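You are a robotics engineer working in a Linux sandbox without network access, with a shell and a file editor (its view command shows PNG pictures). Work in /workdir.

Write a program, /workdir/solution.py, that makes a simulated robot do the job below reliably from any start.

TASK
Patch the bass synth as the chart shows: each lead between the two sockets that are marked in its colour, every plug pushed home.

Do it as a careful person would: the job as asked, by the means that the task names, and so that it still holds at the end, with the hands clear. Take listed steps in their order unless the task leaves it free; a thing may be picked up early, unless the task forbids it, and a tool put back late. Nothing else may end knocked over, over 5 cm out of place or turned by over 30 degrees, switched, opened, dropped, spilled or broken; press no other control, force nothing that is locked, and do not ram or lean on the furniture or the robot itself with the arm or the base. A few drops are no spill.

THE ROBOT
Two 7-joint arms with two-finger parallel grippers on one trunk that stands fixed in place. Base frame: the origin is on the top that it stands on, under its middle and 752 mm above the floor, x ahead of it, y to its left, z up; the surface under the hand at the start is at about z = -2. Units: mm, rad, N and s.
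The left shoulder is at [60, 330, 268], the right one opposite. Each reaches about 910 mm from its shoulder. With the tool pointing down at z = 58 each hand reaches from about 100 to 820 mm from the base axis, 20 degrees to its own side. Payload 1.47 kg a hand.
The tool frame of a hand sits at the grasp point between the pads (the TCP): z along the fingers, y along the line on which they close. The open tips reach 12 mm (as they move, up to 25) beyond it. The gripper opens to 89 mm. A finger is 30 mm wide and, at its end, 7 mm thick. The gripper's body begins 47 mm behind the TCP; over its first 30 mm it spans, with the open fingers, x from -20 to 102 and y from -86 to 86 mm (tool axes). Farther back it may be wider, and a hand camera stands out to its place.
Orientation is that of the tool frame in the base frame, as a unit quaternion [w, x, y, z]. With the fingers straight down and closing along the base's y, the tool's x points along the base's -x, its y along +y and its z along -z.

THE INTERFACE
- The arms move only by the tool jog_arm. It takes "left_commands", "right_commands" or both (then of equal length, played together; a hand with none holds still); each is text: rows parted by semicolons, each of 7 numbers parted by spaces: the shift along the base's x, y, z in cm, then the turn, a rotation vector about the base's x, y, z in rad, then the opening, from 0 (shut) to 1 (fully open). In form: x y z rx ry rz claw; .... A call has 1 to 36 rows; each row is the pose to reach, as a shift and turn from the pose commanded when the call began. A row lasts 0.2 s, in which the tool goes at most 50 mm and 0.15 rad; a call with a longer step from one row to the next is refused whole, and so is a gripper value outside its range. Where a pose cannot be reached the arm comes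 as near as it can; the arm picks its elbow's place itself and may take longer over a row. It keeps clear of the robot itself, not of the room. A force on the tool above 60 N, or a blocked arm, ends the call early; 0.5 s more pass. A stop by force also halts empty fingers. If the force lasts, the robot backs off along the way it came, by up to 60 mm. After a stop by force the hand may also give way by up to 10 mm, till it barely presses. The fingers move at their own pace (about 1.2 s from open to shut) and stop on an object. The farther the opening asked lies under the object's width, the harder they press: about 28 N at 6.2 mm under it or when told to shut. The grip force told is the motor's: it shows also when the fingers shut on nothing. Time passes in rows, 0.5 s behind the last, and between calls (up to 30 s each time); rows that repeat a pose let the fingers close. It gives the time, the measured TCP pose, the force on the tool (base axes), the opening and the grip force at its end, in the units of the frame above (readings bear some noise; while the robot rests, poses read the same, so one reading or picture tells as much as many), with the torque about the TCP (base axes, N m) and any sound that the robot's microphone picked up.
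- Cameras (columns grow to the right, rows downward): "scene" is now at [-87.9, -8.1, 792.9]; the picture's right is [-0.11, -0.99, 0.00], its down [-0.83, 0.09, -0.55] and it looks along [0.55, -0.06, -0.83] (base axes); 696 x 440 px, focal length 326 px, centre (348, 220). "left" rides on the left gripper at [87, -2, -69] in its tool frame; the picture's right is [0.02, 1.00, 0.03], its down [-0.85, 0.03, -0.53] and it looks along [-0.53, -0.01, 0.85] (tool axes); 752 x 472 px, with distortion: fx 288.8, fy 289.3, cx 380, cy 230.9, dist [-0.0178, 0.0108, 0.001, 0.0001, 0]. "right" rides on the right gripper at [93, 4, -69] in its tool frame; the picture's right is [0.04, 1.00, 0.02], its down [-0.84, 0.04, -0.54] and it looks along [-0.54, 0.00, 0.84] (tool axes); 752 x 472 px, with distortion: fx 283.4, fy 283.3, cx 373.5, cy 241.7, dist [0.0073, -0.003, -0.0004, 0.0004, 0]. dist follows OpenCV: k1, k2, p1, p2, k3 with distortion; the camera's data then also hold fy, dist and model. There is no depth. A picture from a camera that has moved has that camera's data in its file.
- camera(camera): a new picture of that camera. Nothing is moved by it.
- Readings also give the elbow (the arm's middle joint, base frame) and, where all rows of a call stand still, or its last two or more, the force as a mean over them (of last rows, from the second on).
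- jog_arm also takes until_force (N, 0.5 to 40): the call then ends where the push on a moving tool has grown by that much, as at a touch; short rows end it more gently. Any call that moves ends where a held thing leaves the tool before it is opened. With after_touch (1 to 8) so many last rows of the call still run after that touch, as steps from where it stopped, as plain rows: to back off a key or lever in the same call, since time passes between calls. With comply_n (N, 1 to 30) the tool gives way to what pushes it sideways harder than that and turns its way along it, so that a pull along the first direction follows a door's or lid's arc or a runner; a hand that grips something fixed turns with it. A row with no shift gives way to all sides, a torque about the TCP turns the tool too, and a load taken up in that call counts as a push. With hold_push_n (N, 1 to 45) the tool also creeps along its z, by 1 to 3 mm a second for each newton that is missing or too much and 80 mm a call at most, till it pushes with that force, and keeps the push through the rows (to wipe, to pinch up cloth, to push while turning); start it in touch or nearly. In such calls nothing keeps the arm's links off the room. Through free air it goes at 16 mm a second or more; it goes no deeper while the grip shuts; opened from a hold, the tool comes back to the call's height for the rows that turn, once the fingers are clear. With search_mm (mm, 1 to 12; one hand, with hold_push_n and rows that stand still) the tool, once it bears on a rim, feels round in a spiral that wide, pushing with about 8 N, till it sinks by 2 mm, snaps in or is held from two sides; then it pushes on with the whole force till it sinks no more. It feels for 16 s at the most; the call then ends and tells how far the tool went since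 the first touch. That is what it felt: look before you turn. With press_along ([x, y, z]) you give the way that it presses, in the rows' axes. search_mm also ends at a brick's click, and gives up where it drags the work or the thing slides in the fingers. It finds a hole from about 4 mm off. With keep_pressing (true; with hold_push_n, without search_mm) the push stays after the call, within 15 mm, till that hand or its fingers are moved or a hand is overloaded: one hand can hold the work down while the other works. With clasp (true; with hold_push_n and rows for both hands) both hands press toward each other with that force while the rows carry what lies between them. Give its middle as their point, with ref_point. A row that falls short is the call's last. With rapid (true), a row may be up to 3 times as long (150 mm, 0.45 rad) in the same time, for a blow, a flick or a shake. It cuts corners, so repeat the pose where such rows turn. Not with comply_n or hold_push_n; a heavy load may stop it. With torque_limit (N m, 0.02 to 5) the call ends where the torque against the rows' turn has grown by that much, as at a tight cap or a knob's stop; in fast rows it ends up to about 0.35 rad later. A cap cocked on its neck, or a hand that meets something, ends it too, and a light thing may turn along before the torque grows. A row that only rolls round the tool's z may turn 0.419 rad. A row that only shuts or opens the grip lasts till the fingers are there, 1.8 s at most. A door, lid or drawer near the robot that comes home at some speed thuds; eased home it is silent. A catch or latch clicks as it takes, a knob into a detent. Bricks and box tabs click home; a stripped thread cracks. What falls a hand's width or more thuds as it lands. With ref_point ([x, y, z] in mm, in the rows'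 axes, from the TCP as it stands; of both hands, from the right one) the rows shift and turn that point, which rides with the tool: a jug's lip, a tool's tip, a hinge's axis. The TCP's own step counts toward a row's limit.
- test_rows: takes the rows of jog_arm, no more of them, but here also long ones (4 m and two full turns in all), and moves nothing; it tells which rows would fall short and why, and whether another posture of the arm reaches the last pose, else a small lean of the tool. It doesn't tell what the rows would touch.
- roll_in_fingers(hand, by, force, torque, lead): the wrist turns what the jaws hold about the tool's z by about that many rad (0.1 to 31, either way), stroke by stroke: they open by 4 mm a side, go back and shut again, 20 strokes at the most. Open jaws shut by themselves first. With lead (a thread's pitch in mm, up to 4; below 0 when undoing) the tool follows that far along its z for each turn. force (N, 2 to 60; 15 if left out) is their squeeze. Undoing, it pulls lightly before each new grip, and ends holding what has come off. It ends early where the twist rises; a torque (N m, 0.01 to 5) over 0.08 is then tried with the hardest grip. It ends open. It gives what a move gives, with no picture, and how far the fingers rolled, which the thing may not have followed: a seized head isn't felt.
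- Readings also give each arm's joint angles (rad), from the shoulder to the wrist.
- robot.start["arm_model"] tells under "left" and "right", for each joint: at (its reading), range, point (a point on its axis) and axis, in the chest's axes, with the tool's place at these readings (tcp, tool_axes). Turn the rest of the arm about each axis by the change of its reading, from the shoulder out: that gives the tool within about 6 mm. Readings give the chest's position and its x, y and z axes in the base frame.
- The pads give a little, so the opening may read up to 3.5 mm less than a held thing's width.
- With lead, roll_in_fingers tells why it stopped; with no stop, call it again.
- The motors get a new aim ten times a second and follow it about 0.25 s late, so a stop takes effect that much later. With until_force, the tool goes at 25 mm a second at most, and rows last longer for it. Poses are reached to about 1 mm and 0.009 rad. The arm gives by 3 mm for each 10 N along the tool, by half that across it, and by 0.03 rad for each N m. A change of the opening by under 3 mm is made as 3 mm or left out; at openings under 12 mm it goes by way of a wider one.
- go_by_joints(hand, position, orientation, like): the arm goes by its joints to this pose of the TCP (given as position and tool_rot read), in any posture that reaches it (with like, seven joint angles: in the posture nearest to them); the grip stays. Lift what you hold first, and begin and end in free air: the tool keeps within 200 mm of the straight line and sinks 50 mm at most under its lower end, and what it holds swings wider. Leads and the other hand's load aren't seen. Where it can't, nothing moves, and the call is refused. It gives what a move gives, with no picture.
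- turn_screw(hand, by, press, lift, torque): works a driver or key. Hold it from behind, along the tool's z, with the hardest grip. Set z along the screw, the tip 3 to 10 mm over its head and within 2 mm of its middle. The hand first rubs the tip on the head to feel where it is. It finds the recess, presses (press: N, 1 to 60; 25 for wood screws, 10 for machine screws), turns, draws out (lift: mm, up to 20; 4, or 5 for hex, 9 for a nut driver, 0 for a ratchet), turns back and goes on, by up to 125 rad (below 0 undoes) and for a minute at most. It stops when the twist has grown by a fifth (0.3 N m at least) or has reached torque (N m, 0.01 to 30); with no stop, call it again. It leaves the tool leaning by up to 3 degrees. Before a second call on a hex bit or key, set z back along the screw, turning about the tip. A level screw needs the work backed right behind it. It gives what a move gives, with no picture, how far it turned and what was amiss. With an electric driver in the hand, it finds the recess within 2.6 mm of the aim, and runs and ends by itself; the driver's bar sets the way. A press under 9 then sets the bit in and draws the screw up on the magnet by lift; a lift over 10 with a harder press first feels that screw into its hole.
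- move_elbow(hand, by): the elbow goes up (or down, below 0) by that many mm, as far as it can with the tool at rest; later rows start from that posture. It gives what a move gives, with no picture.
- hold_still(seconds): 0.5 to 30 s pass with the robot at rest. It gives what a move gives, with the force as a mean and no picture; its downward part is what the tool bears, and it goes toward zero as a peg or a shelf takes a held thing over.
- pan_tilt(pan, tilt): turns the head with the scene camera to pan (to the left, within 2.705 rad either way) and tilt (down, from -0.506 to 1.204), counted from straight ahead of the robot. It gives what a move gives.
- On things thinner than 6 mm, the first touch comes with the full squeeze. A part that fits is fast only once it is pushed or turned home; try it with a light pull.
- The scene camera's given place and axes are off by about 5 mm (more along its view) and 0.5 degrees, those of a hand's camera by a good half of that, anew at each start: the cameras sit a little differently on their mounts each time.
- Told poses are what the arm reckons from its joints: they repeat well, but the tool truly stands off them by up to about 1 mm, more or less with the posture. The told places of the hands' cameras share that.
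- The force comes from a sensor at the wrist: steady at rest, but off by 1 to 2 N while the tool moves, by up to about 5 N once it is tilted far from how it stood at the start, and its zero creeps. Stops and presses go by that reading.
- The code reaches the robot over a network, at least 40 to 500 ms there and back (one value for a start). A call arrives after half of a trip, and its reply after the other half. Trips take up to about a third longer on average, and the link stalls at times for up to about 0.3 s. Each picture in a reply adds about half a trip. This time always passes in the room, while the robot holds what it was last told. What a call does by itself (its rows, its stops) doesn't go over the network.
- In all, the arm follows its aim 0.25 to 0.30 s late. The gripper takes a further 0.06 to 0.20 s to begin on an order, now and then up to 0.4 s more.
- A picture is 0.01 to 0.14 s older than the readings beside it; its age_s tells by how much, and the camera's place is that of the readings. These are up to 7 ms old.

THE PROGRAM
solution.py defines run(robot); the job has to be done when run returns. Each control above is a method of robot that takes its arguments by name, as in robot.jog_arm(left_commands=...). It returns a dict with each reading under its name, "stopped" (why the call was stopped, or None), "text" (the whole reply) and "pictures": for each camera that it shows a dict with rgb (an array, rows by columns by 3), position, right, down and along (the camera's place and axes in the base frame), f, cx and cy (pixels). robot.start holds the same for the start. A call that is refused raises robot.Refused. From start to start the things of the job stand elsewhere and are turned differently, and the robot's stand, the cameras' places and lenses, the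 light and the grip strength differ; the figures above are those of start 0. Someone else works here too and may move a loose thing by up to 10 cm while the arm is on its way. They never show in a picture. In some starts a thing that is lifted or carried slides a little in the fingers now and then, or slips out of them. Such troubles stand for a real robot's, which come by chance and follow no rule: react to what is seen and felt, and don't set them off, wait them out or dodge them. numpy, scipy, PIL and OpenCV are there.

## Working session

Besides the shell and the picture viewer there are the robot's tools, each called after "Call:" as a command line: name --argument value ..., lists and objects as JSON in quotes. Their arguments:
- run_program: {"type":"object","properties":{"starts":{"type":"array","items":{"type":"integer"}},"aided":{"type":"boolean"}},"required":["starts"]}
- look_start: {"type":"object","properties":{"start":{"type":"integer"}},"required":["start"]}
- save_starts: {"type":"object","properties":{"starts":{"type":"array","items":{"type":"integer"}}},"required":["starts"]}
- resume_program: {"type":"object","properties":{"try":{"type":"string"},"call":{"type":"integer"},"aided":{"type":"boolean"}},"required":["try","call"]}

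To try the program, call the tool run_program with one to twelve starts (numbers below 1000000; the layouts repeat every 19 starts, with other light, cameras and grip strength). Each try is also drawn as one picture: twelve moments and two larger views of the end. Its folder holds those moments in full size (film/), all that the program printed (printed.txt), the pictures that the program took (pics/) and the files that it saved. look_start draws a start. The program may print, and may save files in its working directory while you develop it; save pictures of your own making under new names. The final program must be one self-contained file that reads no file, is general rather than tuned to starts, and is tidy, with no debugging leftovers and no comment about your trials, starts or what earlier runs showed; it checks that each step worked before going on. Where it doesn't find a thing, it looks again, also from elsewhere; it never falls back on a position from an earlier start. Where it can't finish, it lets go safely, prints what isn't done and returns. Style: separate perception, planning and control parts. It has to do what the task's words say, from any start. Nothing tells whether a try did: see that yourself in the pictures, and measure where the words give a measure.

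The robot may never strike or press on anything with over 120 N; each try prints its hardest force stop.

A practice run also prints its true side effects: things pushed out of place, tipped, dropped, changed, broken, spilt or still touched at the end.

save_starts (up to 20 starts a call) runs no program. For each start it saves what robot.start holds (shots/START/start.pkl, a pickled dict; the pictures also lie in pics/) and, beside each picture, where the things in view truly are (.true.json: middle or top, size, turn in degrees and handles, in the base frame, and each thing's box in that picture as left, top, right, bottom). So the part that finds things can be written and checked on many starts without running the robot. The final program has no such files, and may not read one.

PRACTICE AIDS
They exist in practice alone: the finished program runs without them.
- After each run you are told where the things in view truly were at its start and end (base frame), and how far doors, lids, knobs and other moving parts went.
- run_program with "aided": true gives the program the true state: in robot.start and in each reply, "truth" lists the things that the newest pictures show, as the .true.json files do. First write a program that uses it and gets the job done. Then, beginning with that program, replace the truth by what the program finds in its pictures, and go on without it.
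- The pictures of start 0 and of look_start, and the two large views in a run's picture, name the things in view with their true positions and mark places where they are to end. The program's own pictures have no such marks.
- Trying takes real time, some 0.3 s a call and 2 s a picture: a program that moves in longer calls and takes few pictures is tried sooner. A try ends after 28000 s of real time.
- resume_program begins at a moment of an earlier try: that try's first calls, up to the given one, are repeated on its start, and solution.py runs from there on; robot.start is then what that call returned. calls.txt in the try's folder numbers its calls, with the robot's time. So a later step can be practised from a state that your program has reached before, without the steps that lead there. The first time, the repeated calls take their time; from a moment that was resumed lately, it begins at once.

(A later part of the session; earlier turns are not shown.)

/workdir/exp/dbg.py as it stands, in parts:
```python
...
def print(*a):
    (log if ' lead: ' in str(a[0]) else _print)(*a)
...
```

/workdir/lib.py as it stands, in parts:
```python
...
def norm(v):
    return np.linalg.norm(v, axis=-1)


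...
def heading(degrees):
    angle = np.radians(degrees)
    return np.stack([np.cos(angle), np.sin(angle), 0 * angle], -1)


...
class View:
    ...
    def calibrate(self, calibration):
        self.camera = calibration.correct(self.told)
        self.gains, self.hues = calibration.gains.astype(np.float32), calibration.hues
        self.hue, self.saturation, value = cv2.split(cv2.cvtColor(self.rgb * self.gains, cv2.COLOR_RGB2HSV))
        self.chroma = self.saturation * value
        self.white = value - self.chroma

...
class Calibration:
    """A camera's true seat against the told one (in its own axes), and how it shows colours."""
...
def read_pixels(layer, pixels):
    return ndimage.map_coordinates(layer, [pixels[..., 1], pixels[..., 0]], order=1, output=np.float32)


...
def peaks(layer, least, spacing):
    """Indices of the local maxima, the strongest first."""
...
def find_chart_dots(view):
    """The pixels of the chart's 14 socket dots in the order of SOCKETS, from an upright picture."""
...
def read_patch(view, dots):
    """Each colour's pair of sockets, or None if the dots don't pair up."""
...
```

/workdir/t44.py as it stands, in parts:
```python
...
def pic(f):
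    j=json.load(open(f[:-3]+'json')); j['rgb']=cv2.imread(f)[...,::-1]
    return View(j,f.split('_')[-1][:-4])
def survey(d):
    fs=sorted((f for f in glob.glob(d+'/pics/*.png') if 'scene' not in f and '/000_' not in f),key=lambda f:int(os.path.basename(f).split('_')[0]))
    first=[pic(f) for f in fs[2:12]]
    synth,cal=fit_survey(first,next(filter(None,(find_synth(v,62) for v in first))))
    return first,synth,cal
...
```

Call:
run_program --starts '[4028,4029,4030,4031,4032,4033,4034,4038,4044,4045]'

```text
start 4028: the program ran to its end; ended at 1552 s after 720 calls; force stops 0; side effects: none; picture: runs/033_start4028/film.png
truly, at the start (base frame, mm): red patch lead middle [561.0, -459.0, 4.0]; red jack plug middle [467.0, -547.0, 5.0], turned -56.0 degrees; red jack plug middle [444.0, -513.0, 5.0], turned -56.0 degrees; yellow patch lead middle [577.0, -352.0, 3.0]; yellow jack plug middle [455.0, -305.0, 5.0], turned -126.0 degrees; yellow jack plug middle [481.0, -270.0, 5.0], turned -129.0 degrees; green patch lead middle [522.0, -392.0, 2.0]; green jack plug middle [396.0, -422.0, 5.0], turned -88.0 degrees; green jack plug middle [394.0, -382.0, 5.0], turned -87.0 degrees; blue patch lead middle [364.0, 285.0, 1.0]; blue jack plug middle [399.0, 161.0, 5.0], turned 4.0 degrees; blue jack plug middle [357.0, 158.0, 5.0], turned 2.0 degrees; orange patch lead middle [444.0, 286.0, 1.0]; orange jack plug middle [473.0, 160.0, 5.0], turned 1.0 degrees; orange jack plug middle [431.0, 159.0, 5.0], turned -1.0 degrees; purple patch lead middle [578.0, 285.0, 1.0]
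truly, at the end (base frame, mm): red patch lead middle [518.0, -147.0, 177.0]; red jack plug middle [500.0, -66.0, 65.0], turned -31.0 degrees; red jack plug middle [496.0, -185.0, 65.0], turned 22.0 degrees; yellow patch lead middle [595.0, -136.0, 178.0]; yellow jack plug middle [553.0, -187.0, 65.0], turned 37.0 degrees; yellow jack plug middle [556.0, -108.0, 65.0], turned -62.0 degrees; green patch lead middle [495.0, -37.0, 83.0]; green jack plug middle [559.0, -28.0, 65.0], turned -48.0 degrees; green jack plug middle [498.0, -106.0, 65.0], turned 11.0 degrees; blue patch lead middle [544.0, 40.0, 190.0]; blue jack plug middle [502.0, 14.0, 65.0], turned -47.0 degrees; blue jack plug middle [561.0, 51.0, 65.0], turned -91.0 degrees; orange patch lead middle [549.0, -6.0, 189.0]; orange jack plug middle [501.0, -26.0, 65.0], turned -46.0 degrees; orange jack plug middle [560.0, 12.0, 65.0], turned -84.0 degrees; purple patch lead middle [545.0, -88.0, 131.0]
All leads are patched.

start 4029: the program ran to its end; ended at 1593 s after 745 calls; force stops 0; side effects: none; picture: runs/033_start4029/film.png
truly, at the start (base frame, mm): red patch lead middle [496.0, -439.0, -6.0]; red jack plug middle [377.0, -389.0, -2.0], turned -124.0 degrees; red jack plug middle [399.0, -356.0, -2.0], turned -125.0 degrees; yellow patch lead middle [512.0, -193.0, -6.0]; yellow jack plug middle [386.0, -225.0, -2.0], turned -88.0 degrees; yellow jack plug middle [385.0, -184.0, -2.0], turned -89.0 degrees; green patch lead middle [523.0, -294.0, -6.0]; green jack plug middle [395.0, -302.0, -2.0], turned -98.0 degrees; green jack plug middle [400.0, -262.0, -2.0], turned -99.0 degrees; blue patch lead middle [355.0, 409.0, -6.0]; blue jack plug middle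 [385.0, 284.0, -2.0], turned 2.0 degrees; blue jack plug middle [345.0, 282.0, -2.0], turned 1.0 degrees; orange patch lead middle [436.0, 420.0, -6.0]; orange jack plug middle [461.0, 293.0, -2.0], turned 0.0 degrees; orange jack plug middle [420.0, 293.0, -2.0], turned -2.0 degrees; purple patch lead middle [559.0, 393.0, -6.0]
truly, at the end (base frame, mm): red patch lead middle [542.0, -19.0, 158.0]; red jack plug middle [478.0, -78.0, 57.0], turned 34.0 degrees; red jack plug middle [498.0, 39.0, 57.0], turned -54.0 degrees; yellow patch lead middle [579.0, -77.0, 164.0]; yellow jack plug middle [548.0, -10.0, 57.0], turned -66.0 degrees; yellow jack plug middle [535.0, -87.0, 57.0], turned 62.0 degrees; green patch lead middle [574.0, 8.0, 157.0]; green jack plug middle [492.0, 0.0, 57.0], turned 33.0 degrees; green jack plug middle [561.0, 68.0, 57.0], turned -84.0 degrees; blue patch lead middle [561.0, 130.0, 181.0]; blue jack plug middle [512.0, 117.0, 57.0], turned -54.0 degrees; blue jack plug middle [575.0, 146.0, 57.0], turned -90.0 degrees; orange patch lead middle [520.0, 150.0, 96.0]; orange jack plug middle [568.0, 107.0, 57.0], turned -88.0 degrees; orange jack plug middle [505.0, 78.0, 57.0], turned -45.0 degrees; purple patch lead middle [541.0, 9.0, 111.0]
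All leads are patched.

start 4030: the program ran to its end; ended at 1733 s after 798 calls; force stops 0; side effects: none; picture: runs/033_start4030/film.png
truly, at the start (base frame, mm): red patch lead middle [632.0, -335.0, -2.0]; red jack plug middle [507.0, -357.0, 2.0], turned -92.0 degrees; red jack plug middle [508.0, -315.0, 2.0], turned -94.0 degrees; yellow patch lead middle [579.0, -130.0, 6.0]; yellow jack plug middle [463.0, -183.0, 2.0], turned -76.0 degrees; yellow jack plug middle [454.0, -145.0, 2.0], turned -76.0 degrees; green patch lead middle [547.0, -247.0, -2.0]; green jack plug middle [425.0, -286.0, 2.0], turned -84.0 degrees; green jack plug middle [421.0, -244.0, 2.0], turned -86.0 degrees; blue patch lead middle [355.0, 400.0, -2.0]; blue jack plug middle [379.0, 275.0, 2.0], turned -1.0 degrees; blue jack plug middle [337.0, 275.0, 2.0], turned -4.0 degrees; orange patch lead middle [428.0, 443.0, -2.0]; orange jack plug middle [451.0, 318.0, 2.0], turned -2.0 degrees; orange jack plug middle [409.0, 319.0, 2.0], turned -3.0 degrees; purple patch lead middle [596.0, 445.0, -2.0]
truly, at the end (base frame, mm): red patch lead middle [593.0, 12.0, 170.0]; red jack plug middle [559.0, -56.0, 58.0], turned 42.0 degrees; red jack plug middle [551.0, 57.0, 58.0], turned -42.0 degrees; yellow patch lead middle [654.0, -1.0, 168.0]; yellow jack plug middle [613.0, -52.0, 58.0], turned 27.0 degrees; yellow jack plug middle [608.0, 23.0, 58.0], turned -40.0 degrees; green patch lead middle [626.0, 47.0, 163.0]; green jack plug middle [554.0, 19.0, 58.0], turned 36.0 degrees; green jack plug middle [603.0, 98.0, 58.0], turned -71.0 degrees; blue patch lead middle [593.0, 155.0, 180.0]; blue jack plug middle [547.0, 132.0, 58.0], turned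 -41.0 degrees; blue jack plug middle [598.0, 173.0, 58.0], turned -81.0 degrees; orange patch lead middle [593.0, 119.0, 180.0]; orange jack plug middle [549.0, 94.0, 58.0], turned -40.0 degrees; orange jack plug middle [601.0, 135.0, 58.0], turned -80.0 degrees; purple patch lead middle [606.0, 39.0, 129.0]
All leads are patched.

start 4031: the program ran to its end; ended at 1838 s after 768 calls; force stops 0; side effects: none; picture: runs/033_start4031/film.png
truly, at the start (base frame, mm): red patch lead middle [535.0, -410.0, 3.0]; red jack plug middle [431.0, -488.0, 6.0], turned -64.0 degrees; red jack plug middle [413.0, -451.0, 6.0], turned -67.0 degrees; yellow patch lead middle [538.0, -265.0, 5.0]; yellow jack plug middle [411.0, -293.0, 6.0], turned -91.0 degrees; yellow jack plug middle [411.0, -251.0, 6.0], turned -91.0 degrees; green patch lead middle [538.0, -314.0, 3.0]; green jack plug middle [429.0, -384.0, 6.0], turned -68.0 degrees; green jack plug middle [414.0, -347.0, 6.0], turned -68.0 degrees; blue patch lead middle [376.0, 340.0, 4.0]; blue jack plug middle [364.0, 212.0, 6.0], turned -16.0 degrees; blue jack plug middle [325.0, 222.0, 6.0], turned -17.0 degrees; orange patch lead middle [410.0, 335.0, 4.0]; orange jack plug middle [450.0, 212.0, 6.0], turned 6.0 degrees; orange jack plug middle [410.0, 207.0, 6.0], turned 6.0 degrees; purple patch lead middle [535.0, 353.0, 3.0]
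truly, at the end (base frame, mm): red patch lead middle [544.0, -107.0, 176.0]; red jack plug middle [519.0, -24.0, 67.0], turned -43.0 degrees; red jack plug middle [519.0, -146.0, 67.0], turned 15.0 degrees; yellow patch lead middle [596.0, -131.0, 185.0]; yellow jack plug middle [578.0, -65.0, 67.0], turned -57.0 degrees; yellow jack plug middle [578.0, -146.0, 67.0], turned 33.0 degrees; green patch lead middle [579.0, -63.0, 170.0]; green jack plug middle [519.0, -65.0, 67.0], turned -5.0 degrees; green jack plug middle [578.0, 17.0, 67.0], turned -37.0 degrees; blue patch lead middle [556.0, 100.0, 189.0]; blue jack plug middle [578.0, 98.0, 67.0], turned -89.0 degrees; blue jack plug middle [519.0, 57.0, 68.0], turned -43.0 degrees; orange patch lead middle [572.0, 36.0, 191.0]; orange jack plug middle [519.0, 17.0, 67.0], turned -28.0 degrees; orange jack plug middle [578.0, 57.0, 67.0], turned -91.0 degrees; purple patch lead middle [574.0, -89.0, 188.0]
All leads are patched.

start 4032: the program ran to its end; ended at 1628 s after 783 calls; force stops 0; side effects: none; picture: runs/033_start4032/film.png
truly, at the start (base frame, mm): red patch lead middle [549.0, -273.0, -4.0]; red jack plug middle [435.0, -338.0, 0.0], turned -72.0 degrees; red jack plug middle [422.0, -300.0, 0.0], turned -73.0 degrees; yellow patch lead middle [539.0, -126.0, -4.0]; yellow jack plug middle [409.0, -143.0, 0.0], turned -94.0 degrees; yellow jack plug middle [412.0, -102.0, 0.0], turned -95.0 degrees; green patch lead middle [592.0, -179.0, -1.0]; green jack plug middle [468.0, -223.0, 0.0], turned -82.0 degrees; green jack plug middle [463.0, -183.0, 0.0], turned -83.0 degrees; blue patch lead middle [390.0, 464.0, -4.0]; blue jack plug middle [393.0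, 333.0, 0.0], turned -10.0 degrees; blue jack plug middle [352.0, 340.0, 0.0], turned -12.0 degrees; orange patch lead middle [446.0, 495.0, -2.0]; orange jack plug middle [473.0, 367.0, 0.0], turned 0.0 degrees; orange jack plug middle [432.0, 366.0, 0.0], turned 0.0 degrees; purple patch lead middle [522.0, 482.0, -3.0]
truly, at the end (base frame, mm): red patch lead middle [481.0, 8.0, 178.0]; red jack plug middle [474.0, 89.0, 64.0], turned -45.0 degrees; red jack plug middle [463.0, -35.0, 63.0], turned 14.0 degrees; yellow patch lead middle [582.0, 5.0, 167.0]; yellow jack plug middle [523.0, -41.0, 63.0], turned 19.0 degrees; yellow jack plug middle [531.0, 42.0, 63.0], turned -36.0 degrees; green patch lead middle [556.0, 73.0, 163.0]; green jack plug middle [471.0, 48.0, 63.0], turned 34.0 degrees; green jack plug middle [538.0, 126.0, 63.0], turned -41.0 degrees; blue patch lead middle [497.0, 236.0, 168.0]; blue jack plug middle [546.0, 209.0, 63.0], turned -84.0 degrees; blue jack plug middle [482.0, 173.0, 63.0], turned -34.0 degrees; orange patch lead middle [525.0, 212.0, 98.0]; orange jack plug middle [542.0, 167.0, 63.0], turned -96.0 degrees; orange jack plug middle [478.0, 131.0, 63.0], turned -26.0 degrees; purple patch lead middle [517.0, 63.0, 116.0]
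All leads are patched.

start 4033: the program ran to its end; ended at 1849 s after 769 calls; force stops 0; side effects: none; picture: runs/033_start4033/film.png
truly, at the start (base frame, mm): red patch lead middle [554.0, -383.0, 4.0]; red jack plug middle [450.0, -460.0, 6.0], turned -62.0 degrees; red jack plug middle [431.0, -425.0, 6.0], turned -62.0 degrees; yellow patch lead middle [557.0, -276.0, 2.0]; yellow jack plug middle [426.0, -280.0, 6.0], turned -101.0 degrees; yellow jack plug middle [433.0, -238.0, 6.0], turned -103.0 degrees; green patch lead middle [555.0, -336.0, 5.0]; green jack plug middle [429.0, -373.0, 6.0], turned -86.0 degrees; green jack plug middle [426.0, -332.0, 6.0], turned -86.0 degrees; blue patch lead middle [321.0, 317.0, 2.0]; blue jack plug middle [373.0, 195.0, 6.0], turned 5.0 degrees; blue jack plug middle [329.0, 191.0, 6.0], turned 2.0 degrees; orange patch lead middle [404.0, 356.0, 2.0]; orange jack plug middle [443.0, 231.0, 6.0], turned 5.0 degrees; orange jack plug middle [400.0, 226.0, 6.0], turned 3.0 degrees; purple patch lead middle [456.0, 312.0, 7.0]
truly, at the end (base frame, mm): red patch lead middle [474.0, -86.0, 103.0]; red jack plug middle [519.0, -31.0, 69.0], turned -12.0 degrees; red jack plug middle [523.0, -156.0, 69.0], turned 28.0 degrees; yellow patch lead middle [599.0, -133.0, 190.0]; yellow jack plug middle [580.0, -71.0, 69.0], turned -55.0 degrees; yellow jack plug middle [583.0, -154.0, 69.0], turned 42.0 degrees; green patch lead middle [511.0, -6.0, 87.0]; green jack plug middle [578.0, 12.0, 69.0], turned -72.0 degrees; green jack plug middle [520.0, -73.0, 69.0], turned -13.0 degrees; blue patch lead middle [573.0, 83.0, 192.0]; blue jack plug middle [516.0, 52.0, 69.0], turned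 -44.0 degrees; blue jack plug middle [575.0, 95.0, 69.0], turned -108.0 degrees; orange patch lead middle [565.0, 35.0, 195.0]; orange jack plug middle [517.0, 10.0, 69.0], turned -43.0 degrees; orange jack plug middle [576.0, 54.0, 69.0], turned -84.0 degrees; purple patch lead middle [567.0, -106.0, 194.0]
All leads are patched.

start 4034: the program ran to its end; ended at 1757 s after 712 calls; force stops 0; side effects: none; picture: runs/033_start4034/film.png
truly, at the start (base frame, mm): red patch lead middle [469.0, -263.0, -2.0]; red jack plug middle [357.0, -331.0, 1.0], turned -70.0 degrees; red jack plug middle [343.0, -292.0, 1.0], turned -71.0 degrees; yellow patch lead middle [529.0, -124.0, -3.0]; yellow jack plug middle [403.0, -156.0, 1.0], turned -87.0 degrees; yellow jack plug middle [400.0, -114.0, 1.0], turned -89.0 degrees; green patch lead middle [519.0, -184.0, -2.0]; green jack plug middle [398.0, -233.0, 1.0], turned -80.0 degrees; green jack plug middle [391.0, -192.0, 1.0], turned -80.0 degrees; blue patch lead middle [270.0, 518.0, -3.0]; blue jack plug middle [331.0, 403.0, 1.0], turned 17.0 degrees; blue jack plug middle [291.0, 390.0, 1.0], turned 15.0 degrees; orange patch lead middle [378.0, 492.0, -3.0]; orange jack plug middle [415.0, 366.0, 1.0], turned 5.0 degrees; orange jack plug middle [372.0, 363.0, 1.0], turned 2.0 degrees; purple patch lead middle [510.0, 491.0, -3.0]
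truly, at the end (base frame, mm): red patch lead middle [423.0, 54.0, 100.0]; red jack plug middle [446.0, 113.0, 63.0], turned -26.0 degrees; red jack plug middle [490.0, -4.0, 63.0], turned 22.0 degrees; yellow patch lead middle [564.0, 44.0, 180.0]; yellow jack plug middle [517.0, 95.0, 63.0], turned -33.0 degrees; yellow jack plug middle [546.0, 17.0, 63.0], turned 53.0 degrees; green patch lead middle [534.0, 125.0, 157.0]; green jack plug middle [461.0, 74.0, 63.0], turned 44.0 degrees; green jack plug middle [488.0, 173.0, 63.0], turned -44.0 degrees; blue patch lead middle [468.0, 229.0, 184.0]; blue jack plug middle [417.0, 190.0, 63.0], turned -24.0 degrees; blue jack plug middle [459.0, 250.0, 63.0], turned -78.0 degrees; orange patch lead middle [413.0, 214.0, 102.0]; orange jack plug middle [474.0, 211.0, 63.0], turned -75.0 degrees; orange jack plug middle [432.0, 151.0, 63.0], turned -20.0 degrees; purple patch lead middle [499.0, 105.0, 119.0]
All leads are patched.

start 4038: the program ran to its end; ended at 1634 s after 838 calls; force stops 0; side effects: none; picture: runs/033_start4038/film.png
truly, at the start (base frame, mm): red patch lead middle [503.0, -422.0, -5.0]; red jack plug middle [375.0, -447.0, -1.0], turned -90.0 degrees; red jack plug middle [375.0, -403.0, -1.0], turned -94.0 degrees; yellow patch lead middle [555.0, -245.0, -5.0]; yellow jack plug middle [426.0, -267.0, -1.0], turned -92.0 degrees; yellow jack plug middle [427.0, -223.0, -1.0], turned -95.0 degrees; green patch lead middle [541.0, -304.0, -3.0]; green jack plug middle [416.0, -344.0, -1.0], turned -84.0 degrees; green jack plug middle [412.0, -303.0, -1.0], turned -84.0 degrees; blue patch lead middle [340.0, 411.0, -4.0]; blue jack plug middle [328.0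, 282.0, -1.0], turned -16.0 degrees; blue jack plug middle [285.0, 292.0, -1.0], turned -20.0 degrees; orange patch lead middle [388.0, 380.0, -3.0]; orange jack plug middle [426.0, 255.0, -1.0], turned 6.0 degrees; orange jack plug middle [386.0, 251.0, -1.0], turned 6.0 degrees; purple patch lead middle [517.0, 382.0, -5.0]
truly, at the end (base frame, mm): red patch lead middle [485.0, -47.0, 108.0]; red jack plug middle [508.0, -4.0, 61.0], turned -36.0 degrees; red jack plug middle [531.0, -126.0, 61.0], turned 1.0 degrees; yellow patch lead middle [600.0, -92.0, 183.0]; yellow jack plug middle [575.0, -34.0, 61.0], turned -51.0 degrees; yellow jack plug middle [590.0, -115.0, 61.0], turned 47.0 degrees; green patch lead middle [496.0, 23.0, 81.0]; green jack plug middle [560.0, 48.0, 61.0], turned -69.0 degrees; green jack plug middle [516.0, -45.0, 61.0], turned -12.0 degrees; blue patch lead middle [558.0, 101.0, 171.0]; blue jack plug middle [544.0, 129.0, 61.0], turned 45.0 degrees; blue jack plug middle [493.0, 77.0, 61.0], turned 146.0 degrees; orange patch lead middle [561.0, 57.0, 180.0]; orange jack plug middle [501.0, 37.0, 61.0], turned -15.0 degrees; orange jack plug middle [552.0, 88.0, 61.0], turned -74.0 degrees; purple patch lead middle [554.0, -20.0, 143.0]
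blue lead: no plug hangs under the hand
All leads are patched.

start 4044: the program ran to its end; ended at 1402 s after 678 calls; force stops 0; side effects: none; picture: runs/033_start4044/film.png
truly, at the start (base frame, mm): red patch lead middle [420.0, -547.0, -6.0]; red jack plug middle [295.0, -570.0, -3.0], turned -91.0 degrees; red jack plug middle [295.0, -529.0, -3.0], turned -93.0 degrees; yellow patch lead middle [467.0, -369.0, -6.0]; yellow jack plug middle [343.0, -400.0, -3.0], turned -88.0 degrees; yellow jack plug middle [341.0, -358.0, -3.0], turned -90.0 degrees; green patch lead middle [439.0, -452.0, -6.0]; green jack plug middle [315.0, -485.0, -3.0], turned -87.0 degrees; green jack plug middle [313.0, -443.0, -3.0], turned -89.0 degrees; blue patch lead middle [377.0, 262.0, -6.0]; blue jack plug middle [402.0, 137.0, -3.0], turned 0.0 degrees; blue jack plug middle [361.0, 137.0, -3.0], turned -2.0 degrees; orange patch lead middle [479.0, 218.0, -7.0]; orange jack plug middle [477.0, 90.0, -3.0], turned -13.0 degrees; orange jack plug middle [436.0, 99.0, -3.0], turned -15.0 degrees; purple patch lead middle [548.0, 255.0, -4.0]
truly, at the end (base frame, mm): red patch lead middle [564.0, -214.0, 134.0]; red jack plug middle [494.0, -260.0, 54.0], turned -9.0 degrees; red jack plug middle [504.0, -146.0, 54.0], turned -52.0 degrees; yellow patch lead middle [582.0, -278.0, 133.0]; yellow jack plug middle [556.0, -189.0, 54.0], turned -61.0 degrees; yellow jack plug middle [549.0, -265.0, 54.0], turned 11.0 degrees; green patch lead middle [582.0, -194.0, 128.0]; green jack plug middle [501.0, -184.0, 54.0], turned -15.0 degrees; green jack plug middle [563.0, -114.0, 54.0], turned -80.0 degrees; blue patch lead middle [554.0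, -47.0, 178.0]; blue jack plug middle [511.0, -71.0, 54.0], turned -49.0 degrees; blue jack plug middle [570.0, -38.0, 54.0], turned -90.0 degrees; orange patch lead middle [553.0, -88.0, 177.0]; orange jack plug middle [508.0, -109.0, 54.0], turned -48.0 degrees; orange jack plug middle [566.0, -76.0, 54.0], turned -84.0 degrees; purple patch lead middle [555.0, -174.0, 100.0]
All leads are patched.

start 4045: the program ran to its end; ended at 1556 s after 771 calls; force stops 0; side effects: none; picture: runs/033_start4045/film.png
truly, at the start (base frame, mm): red patch lead middle [534.0, -459.0, 1.0]; red jack plug middle [404.0, -464.0, 5.0], turned -99.0 degrees; red jack plug middle [410.0, -423.0, 5.0], turned -101.0 degrees; yellow patch lead middle [607.0, -231.0, 1.0]; yellow jack plug middle [481.0, -263.0, 5.0], turned -87.0 degrees; yellow jack plug middle [478.0, -221.0, 5.0], turned -89.0 degrees; green patch lead middle [570.0, -307.0, 2.0]; green jack plug middle [455.0, -370.0, 5.0], turned -73.0 degrees; green jack plug middle [442.0, -329.0, 5.0], turned -75.0 degrees; blue patch lead middle [324.0, 350.0, 1.0]; blue jack plug middle [374.0, 229.0, 5.0], turned 11.0 degrees; blue jack plug middle [333.0, 220.0, 5.0], turned 9.0 degrees; orange patch lead middle [409.0, 357.0, 1.0]; orange jack plug middle [449.0, 232.0, 5.0], turned 6.0 degrees; orange jack plug middle [407.0, 227.0, 5.0], turned 4.0 degrees; purple patch lead middle [561.0, 402.0, 1.0]
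truly, at the end (base frame, mm): red patch lead middle [498.0, -50.0, 103.0]; red jack plug middle [538.0, 10.0, 68.0], turned -38.0 degrees; red jack plug middle [555.0, -114.0, 68.0], turned 13.0 degrees; yellow patch lead middle [645.0, -51.0, 185.0]; yellow jack plug middle [615.0, -105.0, 68.0], turned 31.0 degrees; yellow jack plug middle [603.0, -23.0, 68.0], turned -33.0 degrees; green patch lead middle [589.0, -31.0, 166.0]; green jack plug middle [592.0, 59.0, 68.0], turned -69.0 degrees; green jack plug middle [543.0, -31.0, 68.0], turned 17.0 degrees; blue patch lead middle [567.0, 124.0, 194.0]; blue jack plug middle [526.0, 92.0, 68.0], turned -38.0 degrees; blue jack plug middle [580.0, 141.0, 68.0], turned -85.0 degrees; orange patch lead middle [574.0, 82.0, 194.0]; orange jack plug middle [532.0, 51.0, 68.0], turned -38.0 degrees; orange jack plug middle [586.0, 100.0, 68.0], turned -85.0 degrees; purple patch lead middle [586.0, -9.0, 120.0]
All leads are patched.
```

```bash
cd /workdir && python3 t42.py runs/033_*
```

```text
4028 moved 0.2 p(0, 1) [2.2, 3.2, 3.4, 4.5] bare0 p(1, 1) [1.1] bare0 y(1, 0) [1.6, 2.7] bare0 y(1, 2) [1.4, 3.0, 2.8, 3.5, 4.2] bare0
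4029 moved 0.3 p(0, 1) [3.7, 1.7, 4.4, 4.6] bare0 p(1, 1) [6.4] bare0 y(1, 0) [3.3] bare0 y(1, 2) [2.4, 4.6, 4.4] bare0
4030 moved 0.4 p(0, 1) [2.5, 3.1] bare0 p(1, 1) [2.6, 3.5] bare0 y(1, 0) [2.3, 3.8, 2.8] bare0 y(1, 2) [0.9, 2.3, 4.1] bare0
4031 moved 0.3 p(0, 1) [2.0, 2.6, 1.6, 4.6] bare0 p(1, 1) [1.9, 0.1] bare0 y(1, 0) [1.7, 1.4] bare0 y(1, 2) [1.5, 2.0, 1.9] bare0
4032 moved 0.4 p(0, 1) [4.2, 1.4, 4.7] bare0 p(1, 1) [1.7, 5.9] bare0 y(1, 0) [2.9, 3.7] bare0 y(1, 2) [5.0] bare0
4033 moved 0.4 p(0, 1) [3.5, 3.2, 4.0, 4.6] bare0 p(1, 1) [2.7, 3.0, 4.7] bare0 y(1, 0) [2.7, 2.3, 4.4] bare0 y(1, 2) [3.3, 2.3, 3.4, 3.2] bare0
4034 moved 0.5 p(0, 1) [4.0, 4.2] bare0 p(1, 1) [2.9, 3.2] bare0 y(1, 0) [3.0, 15.4, 3.5] bare0 y(1, 2) [4.3, 3.4] bare0
4038 moved 0.0 p(0, 1) [1.6] bare0 p(1, 1) [1.4, 1.4, 4.7] bare0 y(1, 0) [1.7, 4.2, 5.2] bare0 y(1, 2) [1.8, 3.7, 7.9, 4.3, 2.4] bare0Traceback (most recent call last):
  File "/workdir/t42.py", line 17, in <module>
    for s in chart.patch[c]:
             ^^^^^^^^^^^
AttributeError: 'NoneType' object has no attribute 'patch'
```

View /workdir/v/t.jpg

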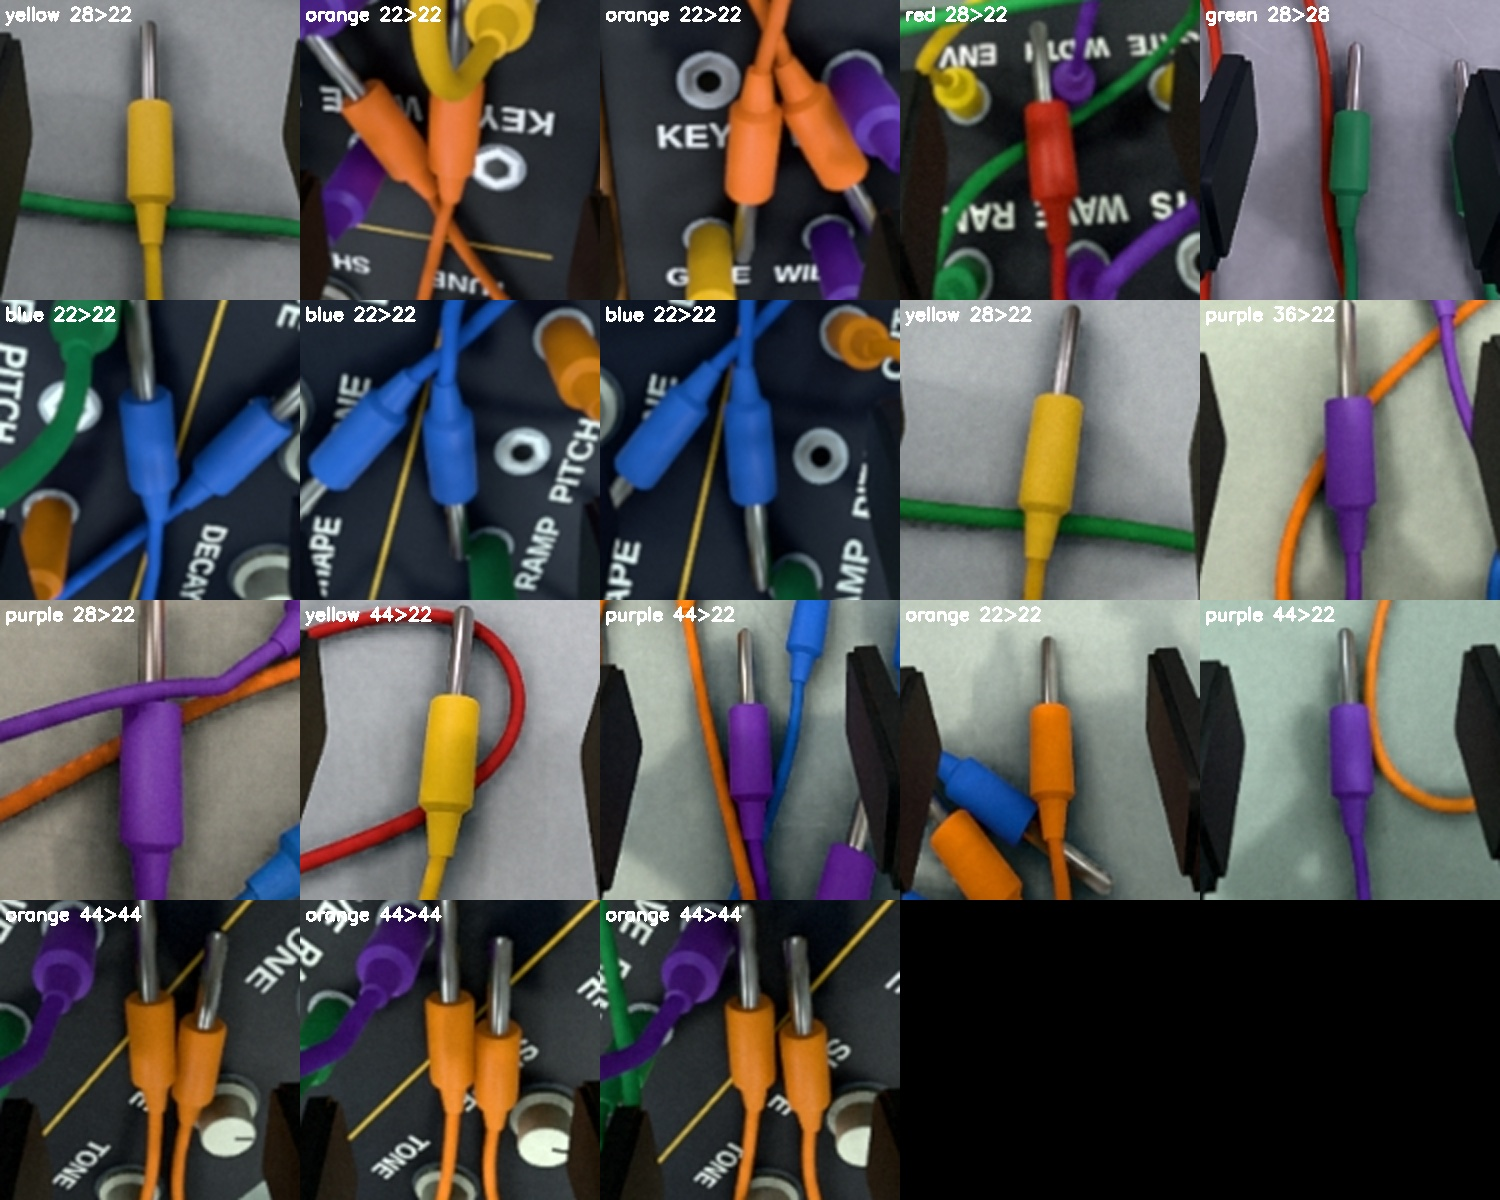

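```bash
cd /workdir && cat src/12_chart.py && ls runs/033_start4044/pics/*.png | sort | head -20 | tr '\n' ' '; python3 - <<'EOF'
import cv2,glob,numpy as np,os
fs=sorted((f for f in glob.glob('/workdir/runs/033_start4044/pics/*.png') if 'scene' not in f and '/000_' not in f),key=lambda f:int(os.path.basename(f).split('_')[0]))
ims=[cv2.imread(f) for f in fs[:4]]
cv2.imwrite('/workdir/v/t.jpg',np.vstack([np.hstack(ims[:2]),np.hstack(ims[2:])]))
EOF
```

```text
@dataclass
class Chart:
    """The chart's board (x to its right, y up, z out of its face) and each colour's sockets."""
    frame: Pose
    pitch: float
    patch: dict

    @property
    def drawing(self):
        """Points all over the coloured part."""
        return self.frame.to_base(level_grid(0, 1, 0.1).reshape(-1, 3) * [3.7, 1.25, 0] * self.pitch)

    def partner(self, socket):
        """The other socket of the same colour."""
        return next(pair[pair.index(socket) - 1] for pair in self.patch.values() if socket in pair)

    def distance(self, points):
        local = self.frame.to_local(points)
        beside = corner_distance(abs(local[..., 0]) - 4.5 * self.pitch, local[..., 1] - 4.7 * self.pitch)
        return corner_distance(beside, abs(local[..., 2] + 2) - 2)


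def find_chart_dots(view):
    """The pixels of the chart's 14 socket dots in the order of SOCKETS, from an upright picture."""
    paper = cv2.morphologyEx(cv2.blur(view.white, (3, 3)), cv2.MORPH_CLOSE, np.ones((41, 41), np.uint8))
    ink = (view.white < 0.72 * paper) & (view.open > 0)
    thickness = cv2.distanceTransform(ink.astype(np.uint8), cv2.DIST_L2, cv2.DIST_MASK_PRECISE)
    spokes = heading(np.arange(0, 360, 15))[:, :2]
    dots = []
    for row, col in peaks(cv2.GaussianBlur(thickness, (0, 0), 1), 1.7, 9):
        around = np.array([col, row]) + spokes * (max(thickness[row, col], 5) + 5)
        blank = (read_pixels(view.white, around) > 0.6 * paper[row, col])
        blank &= read_pixels(view.saturation, around) < 0.35
        solid = view.saturation[row, col] > 0.5 and thickness[row, col] > 3.5
        hole = view.white[row, col] + view.chroma[row, col] < 0.4 * paper[row, col] and thickness[row, col] < 9
        if blank.mean() > 0.6 and paper[row, col] > 70 and (solid or hole):
            dots.append((col, row, solid))
    if len(dots) < 14:
        return None
    dots, solid = np.array(dots, float)[:, :2], np.array(dots)[:, 2] > 0
    tree, rows = cKDTree(dots), set()
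    for a, b in itertools.permutations(dots, 2):
        span = b - a
        if span[0] < max(100, 1.2 * abs(span[1])):
            continue
        for depth_ratio in np.geomspace(0.6, 1.66, 15):
            share = np.arange(7) / (np.arange(7) + depth_ratio * np.arange(6, -1, -1))
            miss, nearest = tree.query(a + share[:, None] * span)
            if miss.max() < 5 and solid[nearest].sum() >= 4:
                rows.add(tuple(nearest))
    plan = np.array(SOCKETS, float)[:, ::-1]
    for upper, lower in itertools.permutations(rows, 2):
        grid = dots[list(upper + lower)]
        if not set(upper) & set(lower) and grid[:7, 1].mean() < grid[7:, 1].mean():
            fitted = cv2.perspectiveTransform(plan[None], cv2.findHomography(plan, grid)[0])[0]
            if norm(fitted - grid).max() < 3.5:
                return fitted
    return None


def read_patch(view, dots):
    """Each colour's pair of sockets, or None if the dots don't pair up."""
    inside = dots[:, None] + 3 * heading(np.arange(0, 360, 45))[:, :2]
    inks = np.stack([read_pixels(view.rgb[..., k], inside).mean(1) for k in range(3)], 1) * view.gains
    hue, saturation, value = cv2.cvtColor(inks[None], cv2.COLOR_RGB2HSV)[0].T
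    marked = np.flatnonzero((saturation > 0.4) & (saturation * value > 35))
    names = 2 * list(HUES)
    pairs = {}
    for dot, name in zip(*linear_sum_assignment(wrap(hue[marked, None] - [HUES[n] for n in names]) ** 2)):
        pairs.setdefault(names[name], []).append(marked[dot])
    if not pairs or any(len(pair) != 2 or abs(wrap(np.ptp(hue[pair]))) > 9 for pair in pairs.values()):
        return None
    return {colour: [SOCKETS[k] for k in pair] for colour, pair in pairs.items()}


def fit_chart(views, dots, patch):
    """The chart as a board that stands level and has its dots where the pictures show them."""
    plan = np.array([[col - 3, 0.5 - row, 0] for row, col in SOCKETS])

    def frame(x):
        return Pose(x[:3], turn(Z, x[3]) @ turn(X, x[4]))

    def errors(x):
        points = frame(x).to_base(plan * [x[5], x[6], 0])
        return (np.array([view.pixel(points) for view in views]) - dots).ravel()

    rough = np.array([triangulate(views, pixels) for pixels in zip(*dots)])
    step = (rough[6] - rough[0]) / 6
    x = least_squares(errors, np.r_[rough.mean(0), azimuth(step), 70, norm(step), norm(step)], loss="soft_l1").x
    return Chart(frame(x), x[5], patch)


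def read_chart(views):
    """The chart, once two pictures from different places agree on it."""
    seen = [(view, dots, read_patch(view, dots)) for view in views if (dots := find_chart_dots(view)) is not None]
    for (one, _, patch), (other, _, other_patch) in itertools.combinations(seen, 2):
        if patch and patch == other_patch and norm(one.camera.p - other.camera.p) > 50:
            return fit_chart(*zip(*[(view, dots) for view, dots, read in seen if read == patch]), patch)
    return None
runs/033_start4044/pics/000_left.png runs/033_start4044/pics/000_right.png runs/033_start4044/pics/000_scene.png runs/033_start4044/pics/006_right.png runs/033_start4044/pics/008_right.png runs/033_start4044/pics/012_right.png runs/033_start4044/pics/014_right.png runs/033_start4044/pics/017_right.png runs/033_start4044/pics/019_right.png runs/033_start4044/pics/022_right.png runs/033_start4044/pics/027_left.png runs/033_start4044/pics/029_left.png runs/033_start4044/pics/032_left.png runs/033_start4044/pics/034_left.png runs/033_start4044/pics/036_left.png runs/033_start4044/pics/041_right.png runs/033_start4044/pics/044_right.png runs/033_start4044/pics/050_right.png runs/033_start4044/pics/074_left.png runs/033_start4044/pics/076_left.png 
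```

View /workdir/v/t.jpg

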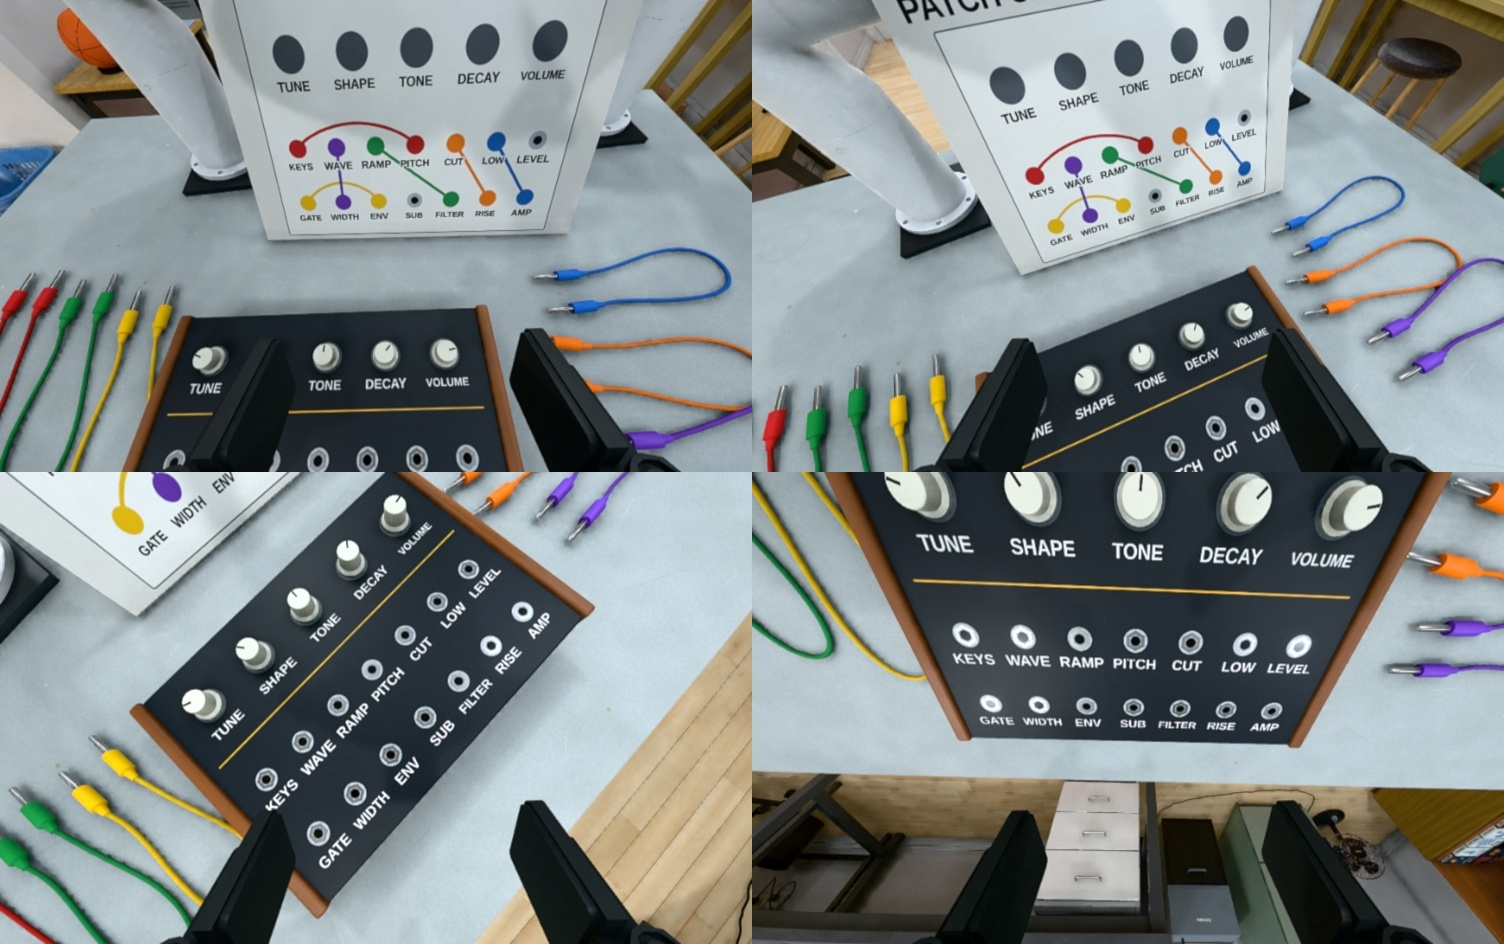

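```bash
cd /workdir && cat > t47.py <<'EOF'
import os; os.environ['OMP_NUM_THREADS']=os.environ['OPENBLAS_NUM_THREADS']='1'; os.environ['NOBUILD']='1'
from t44 import *
d='runs/033_start4044'
fs=sorted((f for f in glob.glob(d+'/pics/*.png') if 'scene' not in f and '/000_' not in f),key=lambda f:int(os.path.basename(f).split('_')[0]))
_,synth,cal=survey(d); print(cal['right'].gains.round(2).tolist())
for f in fs[:2]:
    v=pic(f); d0=find_chart_dots(v); print(f,d0 is not None and read_patch(v,d0))
    for c in (Calibration(),cal[v.side]):
        v.calibrate(c); d1=find_chart_dots(v); print('  ',d1 is not None and read_patch(v,d1))
        view=v
        paper = cv2.morphologyEx(cv2.blur(view.white, (3, 3)), cv2.MORPH_CLOSE, np.ones((41, 41), np.uint8))
        ink = (view.white < 0.72 * paper) & (view.open > 0)
        thickness = cv2.distanceTransform(ink.astype(np.uint8), cv2.DIST_L2, cv2.DIST_MASK_PRECISE)
        spokes = heading(np.arange(0, 360, 15))[:, :2]
        P=peaks(cv2.GaussianBlur(thickness, (0, 0), 1), 1.7, 9); out=[]
        for p in d0:
            row,col=P[norm(P[:,::-1]-p).argmin()]
            around = np.array([col, row]) + spokes * (max(thickness[row, col], 5) + 5)
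            blank = (read_pixels(view.white, around) > 0.6 * paper[row, col])&(read_pixels(view.saturation, around) < 0.35)
            out.append((norm(p-[col,row]),thickness[row,col],blank.mean()*10,view.saturation[row,col]*10,10*(view.white[row,col]+view.chroma[row,col])/paper[row,col],view.hue[row,col]))
        print(np.array(out).T)
EOF
python3 t47.py
```

```text
[1.059999942779541, 0.9900000095367432, 0.949999988079071]
runs/033_start4044/pics/006_right.png {'red': [(0, 0), (0, 3)], 'purple': [(0, 1), (1, 1)], 'green': [(0, 2), (1, 4)], 'orange': [(0, 4), (1, 5)], 'blue': [(0, 5), (1, 6)], 'yellow': [(1, 0), (1, 2)]}
   {'red': [(0, 0), (0, 3)], 'purple': [(0, 1), (1, 1)], 'green': [(0, 2), (1, 4)], 'orange': [(0, 4), (1, 5)], 'blue': [(0, 5), (1, 6)], 'yellow': [(1, 0), (1, 2)]}
[[  0.6   0.2   0.4   0.2   0.6   0.2   0.3   0.1   0.1   0.3   0.8   0.6   0.4   0.8]
 [  8.5   8.6   8.9   9.1   8.9   8.9   7.1   7.2   7.3   7.6   5.7   8.    7.6   7.8]
 [  9.6  10.    9.6  10.    9.6   9.6  10.    9.2  10.    9.6  10.    9.6   9.6   9.6]
 [  8.1   6.9   8.2   8.2   8.8   9.1   7.3   9.3   6.9   9.2   5.9   8.2   8.9   9.1]
 [  7.6   7.1   6.    7.7  10.2   7.8   0.9   9.6   7.2   9.7   1.1   5.8   9.5   8. ]
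 [359.5 261.9 145.3 359.5  27.7 212.6 190.9  48.7 261.9  48.6 198.5 145.5  27.7 212.8]]
   None
[[  0.6   0.2   0.4   0.2   0.6   0.2   1.8   1.4   0.1   0.3   0.2   0.6   0.4   0.7]
 [  8.5   8.9   8.9   9.2   8.9   8.9   6.7   7.6   7.3   7.8   4.    7.6   7.6   7.6]
 [  9.6  10.    9.6  10.    9.6   9.6  10.    9.6  10.    9.6  10.   10.    9.6   8.8]
 [  8.2   6.8   8.1   8.3   9.    9.    9.1   9.3   6.8   9.2   5.7   8.1   9.    9. ]
 [  8.1   6.7   5.8   8.   10.7   7.2   0.7  10.1   6.8  10.1   1.1   5.7  10.    7.3]
 [  0.1 266.7 143.3   0.   25.8 211.6 188.8  45.1 266.7  45.3 199.7 143.5  25.8 211.1]]
runs/033_start4044/pics/008_right.png {'red': [(0, 0), (0, 3)], 'purple': [(0, 1), (1, 1)], 'green': [(0, 2), (1, 4)], 'orange': [(0, 4), (1, 5)], 'blue': [(0, 5), (1, 6)], 'yellow': [(1, 0), (1, 2)]}
   {'red': [(0, 0), (0, 3)], 'purple': [(0, 1), (1, 1)], 'green': [(0, 2), (1, 4)], 'orange': [(0, 4), (1, 5)], 'blue': [(0, 5), (1, 6)], 'yellow': [(1, 0), (1, 2)]}
[[  0.7   0.3   0.5   0.2   0.7   0.3   0.4   0.4   0.2   0.1   0.4   0.4   0.2   0.2]
 [  8.9   8.6   8.5   8.    8.    7.2   5.7   7.8   7.3   7.3   6.3   6.4   6.3   5.8]
 [  9.6  10.   10.    9.6  10.   10.   10.    9.2   9.6   9.6  10.   10.   10.   10. ]
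 [  8.    6.7   8.    8.3   9.    8.9   6.1   9.2   6.8   9.2   7.5   8.1   8.8   8.9]
 [  7.7   7.3   5.8   7.5   9.3   8.2   1.1   9.5   7.3   9.6   0.8   5.8   9.6   7.7]
 [359.1 262.1 145.9 359.5  28.6 212.4 201.4  48.4 261.3  48.7 200.  145.   27.2 212.2]]
   {'red': [(0, 0), (0, 3)], 'purple': [(0, 1), (1, 1)], 'green': [(0, 2), (1, 4)], 'orange': [(0, 4), (1, 5)], 'blue': [(0, 5), (1, 6)], 'yellow': [(1, 0), (1, 2)]}
[[  0.7   0.3   0.5   0.2   0.7   0.3   0.4   0.4   0.2   0.1   0.4   0.4   0.2   0.2]
 [  8.9   8.9   8.5   8.    8.    7.2   4.1   8.    7.6   7.6   6.    6.4   6.3   5.8]
 [  9.6  10.   10.    9.6   9.6  10.   10.    9.6   9.6   9.2  10.   10.    9.6  10. ]
 [  8.1   6.5   7.9   8.4   9.1   8.8   5.7   9.3   6.6   9.3   7.2   7.9   8.9   8.7]
 [  8.1   6.9   5.7   7.7   9.7   7.6   1.   10.    6.9  10.1   0.7   5.7  10.1   7.3]
 [359.8 267.2 143.7   0.   26.7 211.4 199.7  45.1 266.2  45.4 198.3 142.8  25.4 211.2]]
```

```bash
cd /workdir && cat > t47.py <<'EOF'
import os; os.environ['OMP_NUM_THREADS']=os.environ['OPENBLAS_NUM_THREADS']='1'; os.environ['NOBUILD']='1'
from t44 import *
def inks(view,dots,r=3):
    inside = dots[:, None] + r * heading(np.arange(0, 360, 45))[:, :2]
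    inks = np.stack([read_pixels(view.rgb[..., k], inside).mean(1) for k in range(3)], 1) * view.gains
    return inks,cv2.cvtColor(inks[None], cv2.COLOR_RGB2HSV)[0].T
if __name__=='__main__':
  d='runs/033_start4044'
  fs=sorted((f for f in glob.glob(d+'/pics/*.png') if 'scene' not in f and '/000_' not in f),key=lambda f:int(os.path.basename(f).split('_')[0]))
  _,synth,cal=survey(d)
  v=pic(fs[0])
  for c in (Calibration(),cal[v.side]):
    v.calibrate(c); d1=find_chart_dots(v); I,(h,s,val)=inks(v,d1); print(np.array([h,s*100,s*val]),I.T,sep='\n')
EOF
python3 t47.py
```

```text
[[359.3 262.  145.5 359.8  27.8 212.4 201.6  48.9 261.8  48.6 207.5 145.7  27.8 212.3]
 [ 81.   68.8  81.9  81.8  88.4  91.7  36.5  93.1  69.1  91.6  22.7  80.7  88.6  90.9]
 [121.3  96.3  89.  113.9 166.5 127.1  12.9 169.5  96.7 173.1  15.5  92.1 166.6 128.7]]
[[149.7  78.9  19.7 139.2 188.3  11.5  22.5 182.1  78.4 189.   52.8  22.1 188.1  12.9]
 [ 28.4  43.6 108.7  25.3  98.9  70.   30.8 150.6  43.3 156.2  61.2 114.2  98.6  72.3]
 [ 29.9 139.9  57.5  25.6  21.8 138.6  35.4  12.6 140.   15.9  68.3  61.5  21.5 141.7]]
[[359.9 266.9 143.4   0.4  26.  211.3 200.6  24.3  23.3  23.   23.5  23.8  23.5  22.9]
 [ 82.2  67.6  80.6  83.5  89.7  90.9  22.8  53.1  51.4  53.1  48.1  37.6  41.2  49.2]
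 [130.5  90.1  86.9 123.5 178.5 119.7   9.6  89.9  90.6  88.2  78.8  57.7  63.1  79.9]]
[[158.8  83.6  20.9 147.9 198.9  11.9  32.7 169.2 176.2 166.3 164.  153.3 153.1 162.4]
 [ 28.3  43.2 107.9  25.2  97.6  69.3  39.  115.6 120.8 112.  116.1 118.5 114.7 113. ]
 [ 28.4 133.3  54.8  24.4  20.4 131.6  42.3  79.3  85.6  78.1  85.2  95.6  90.   82.5]]
```

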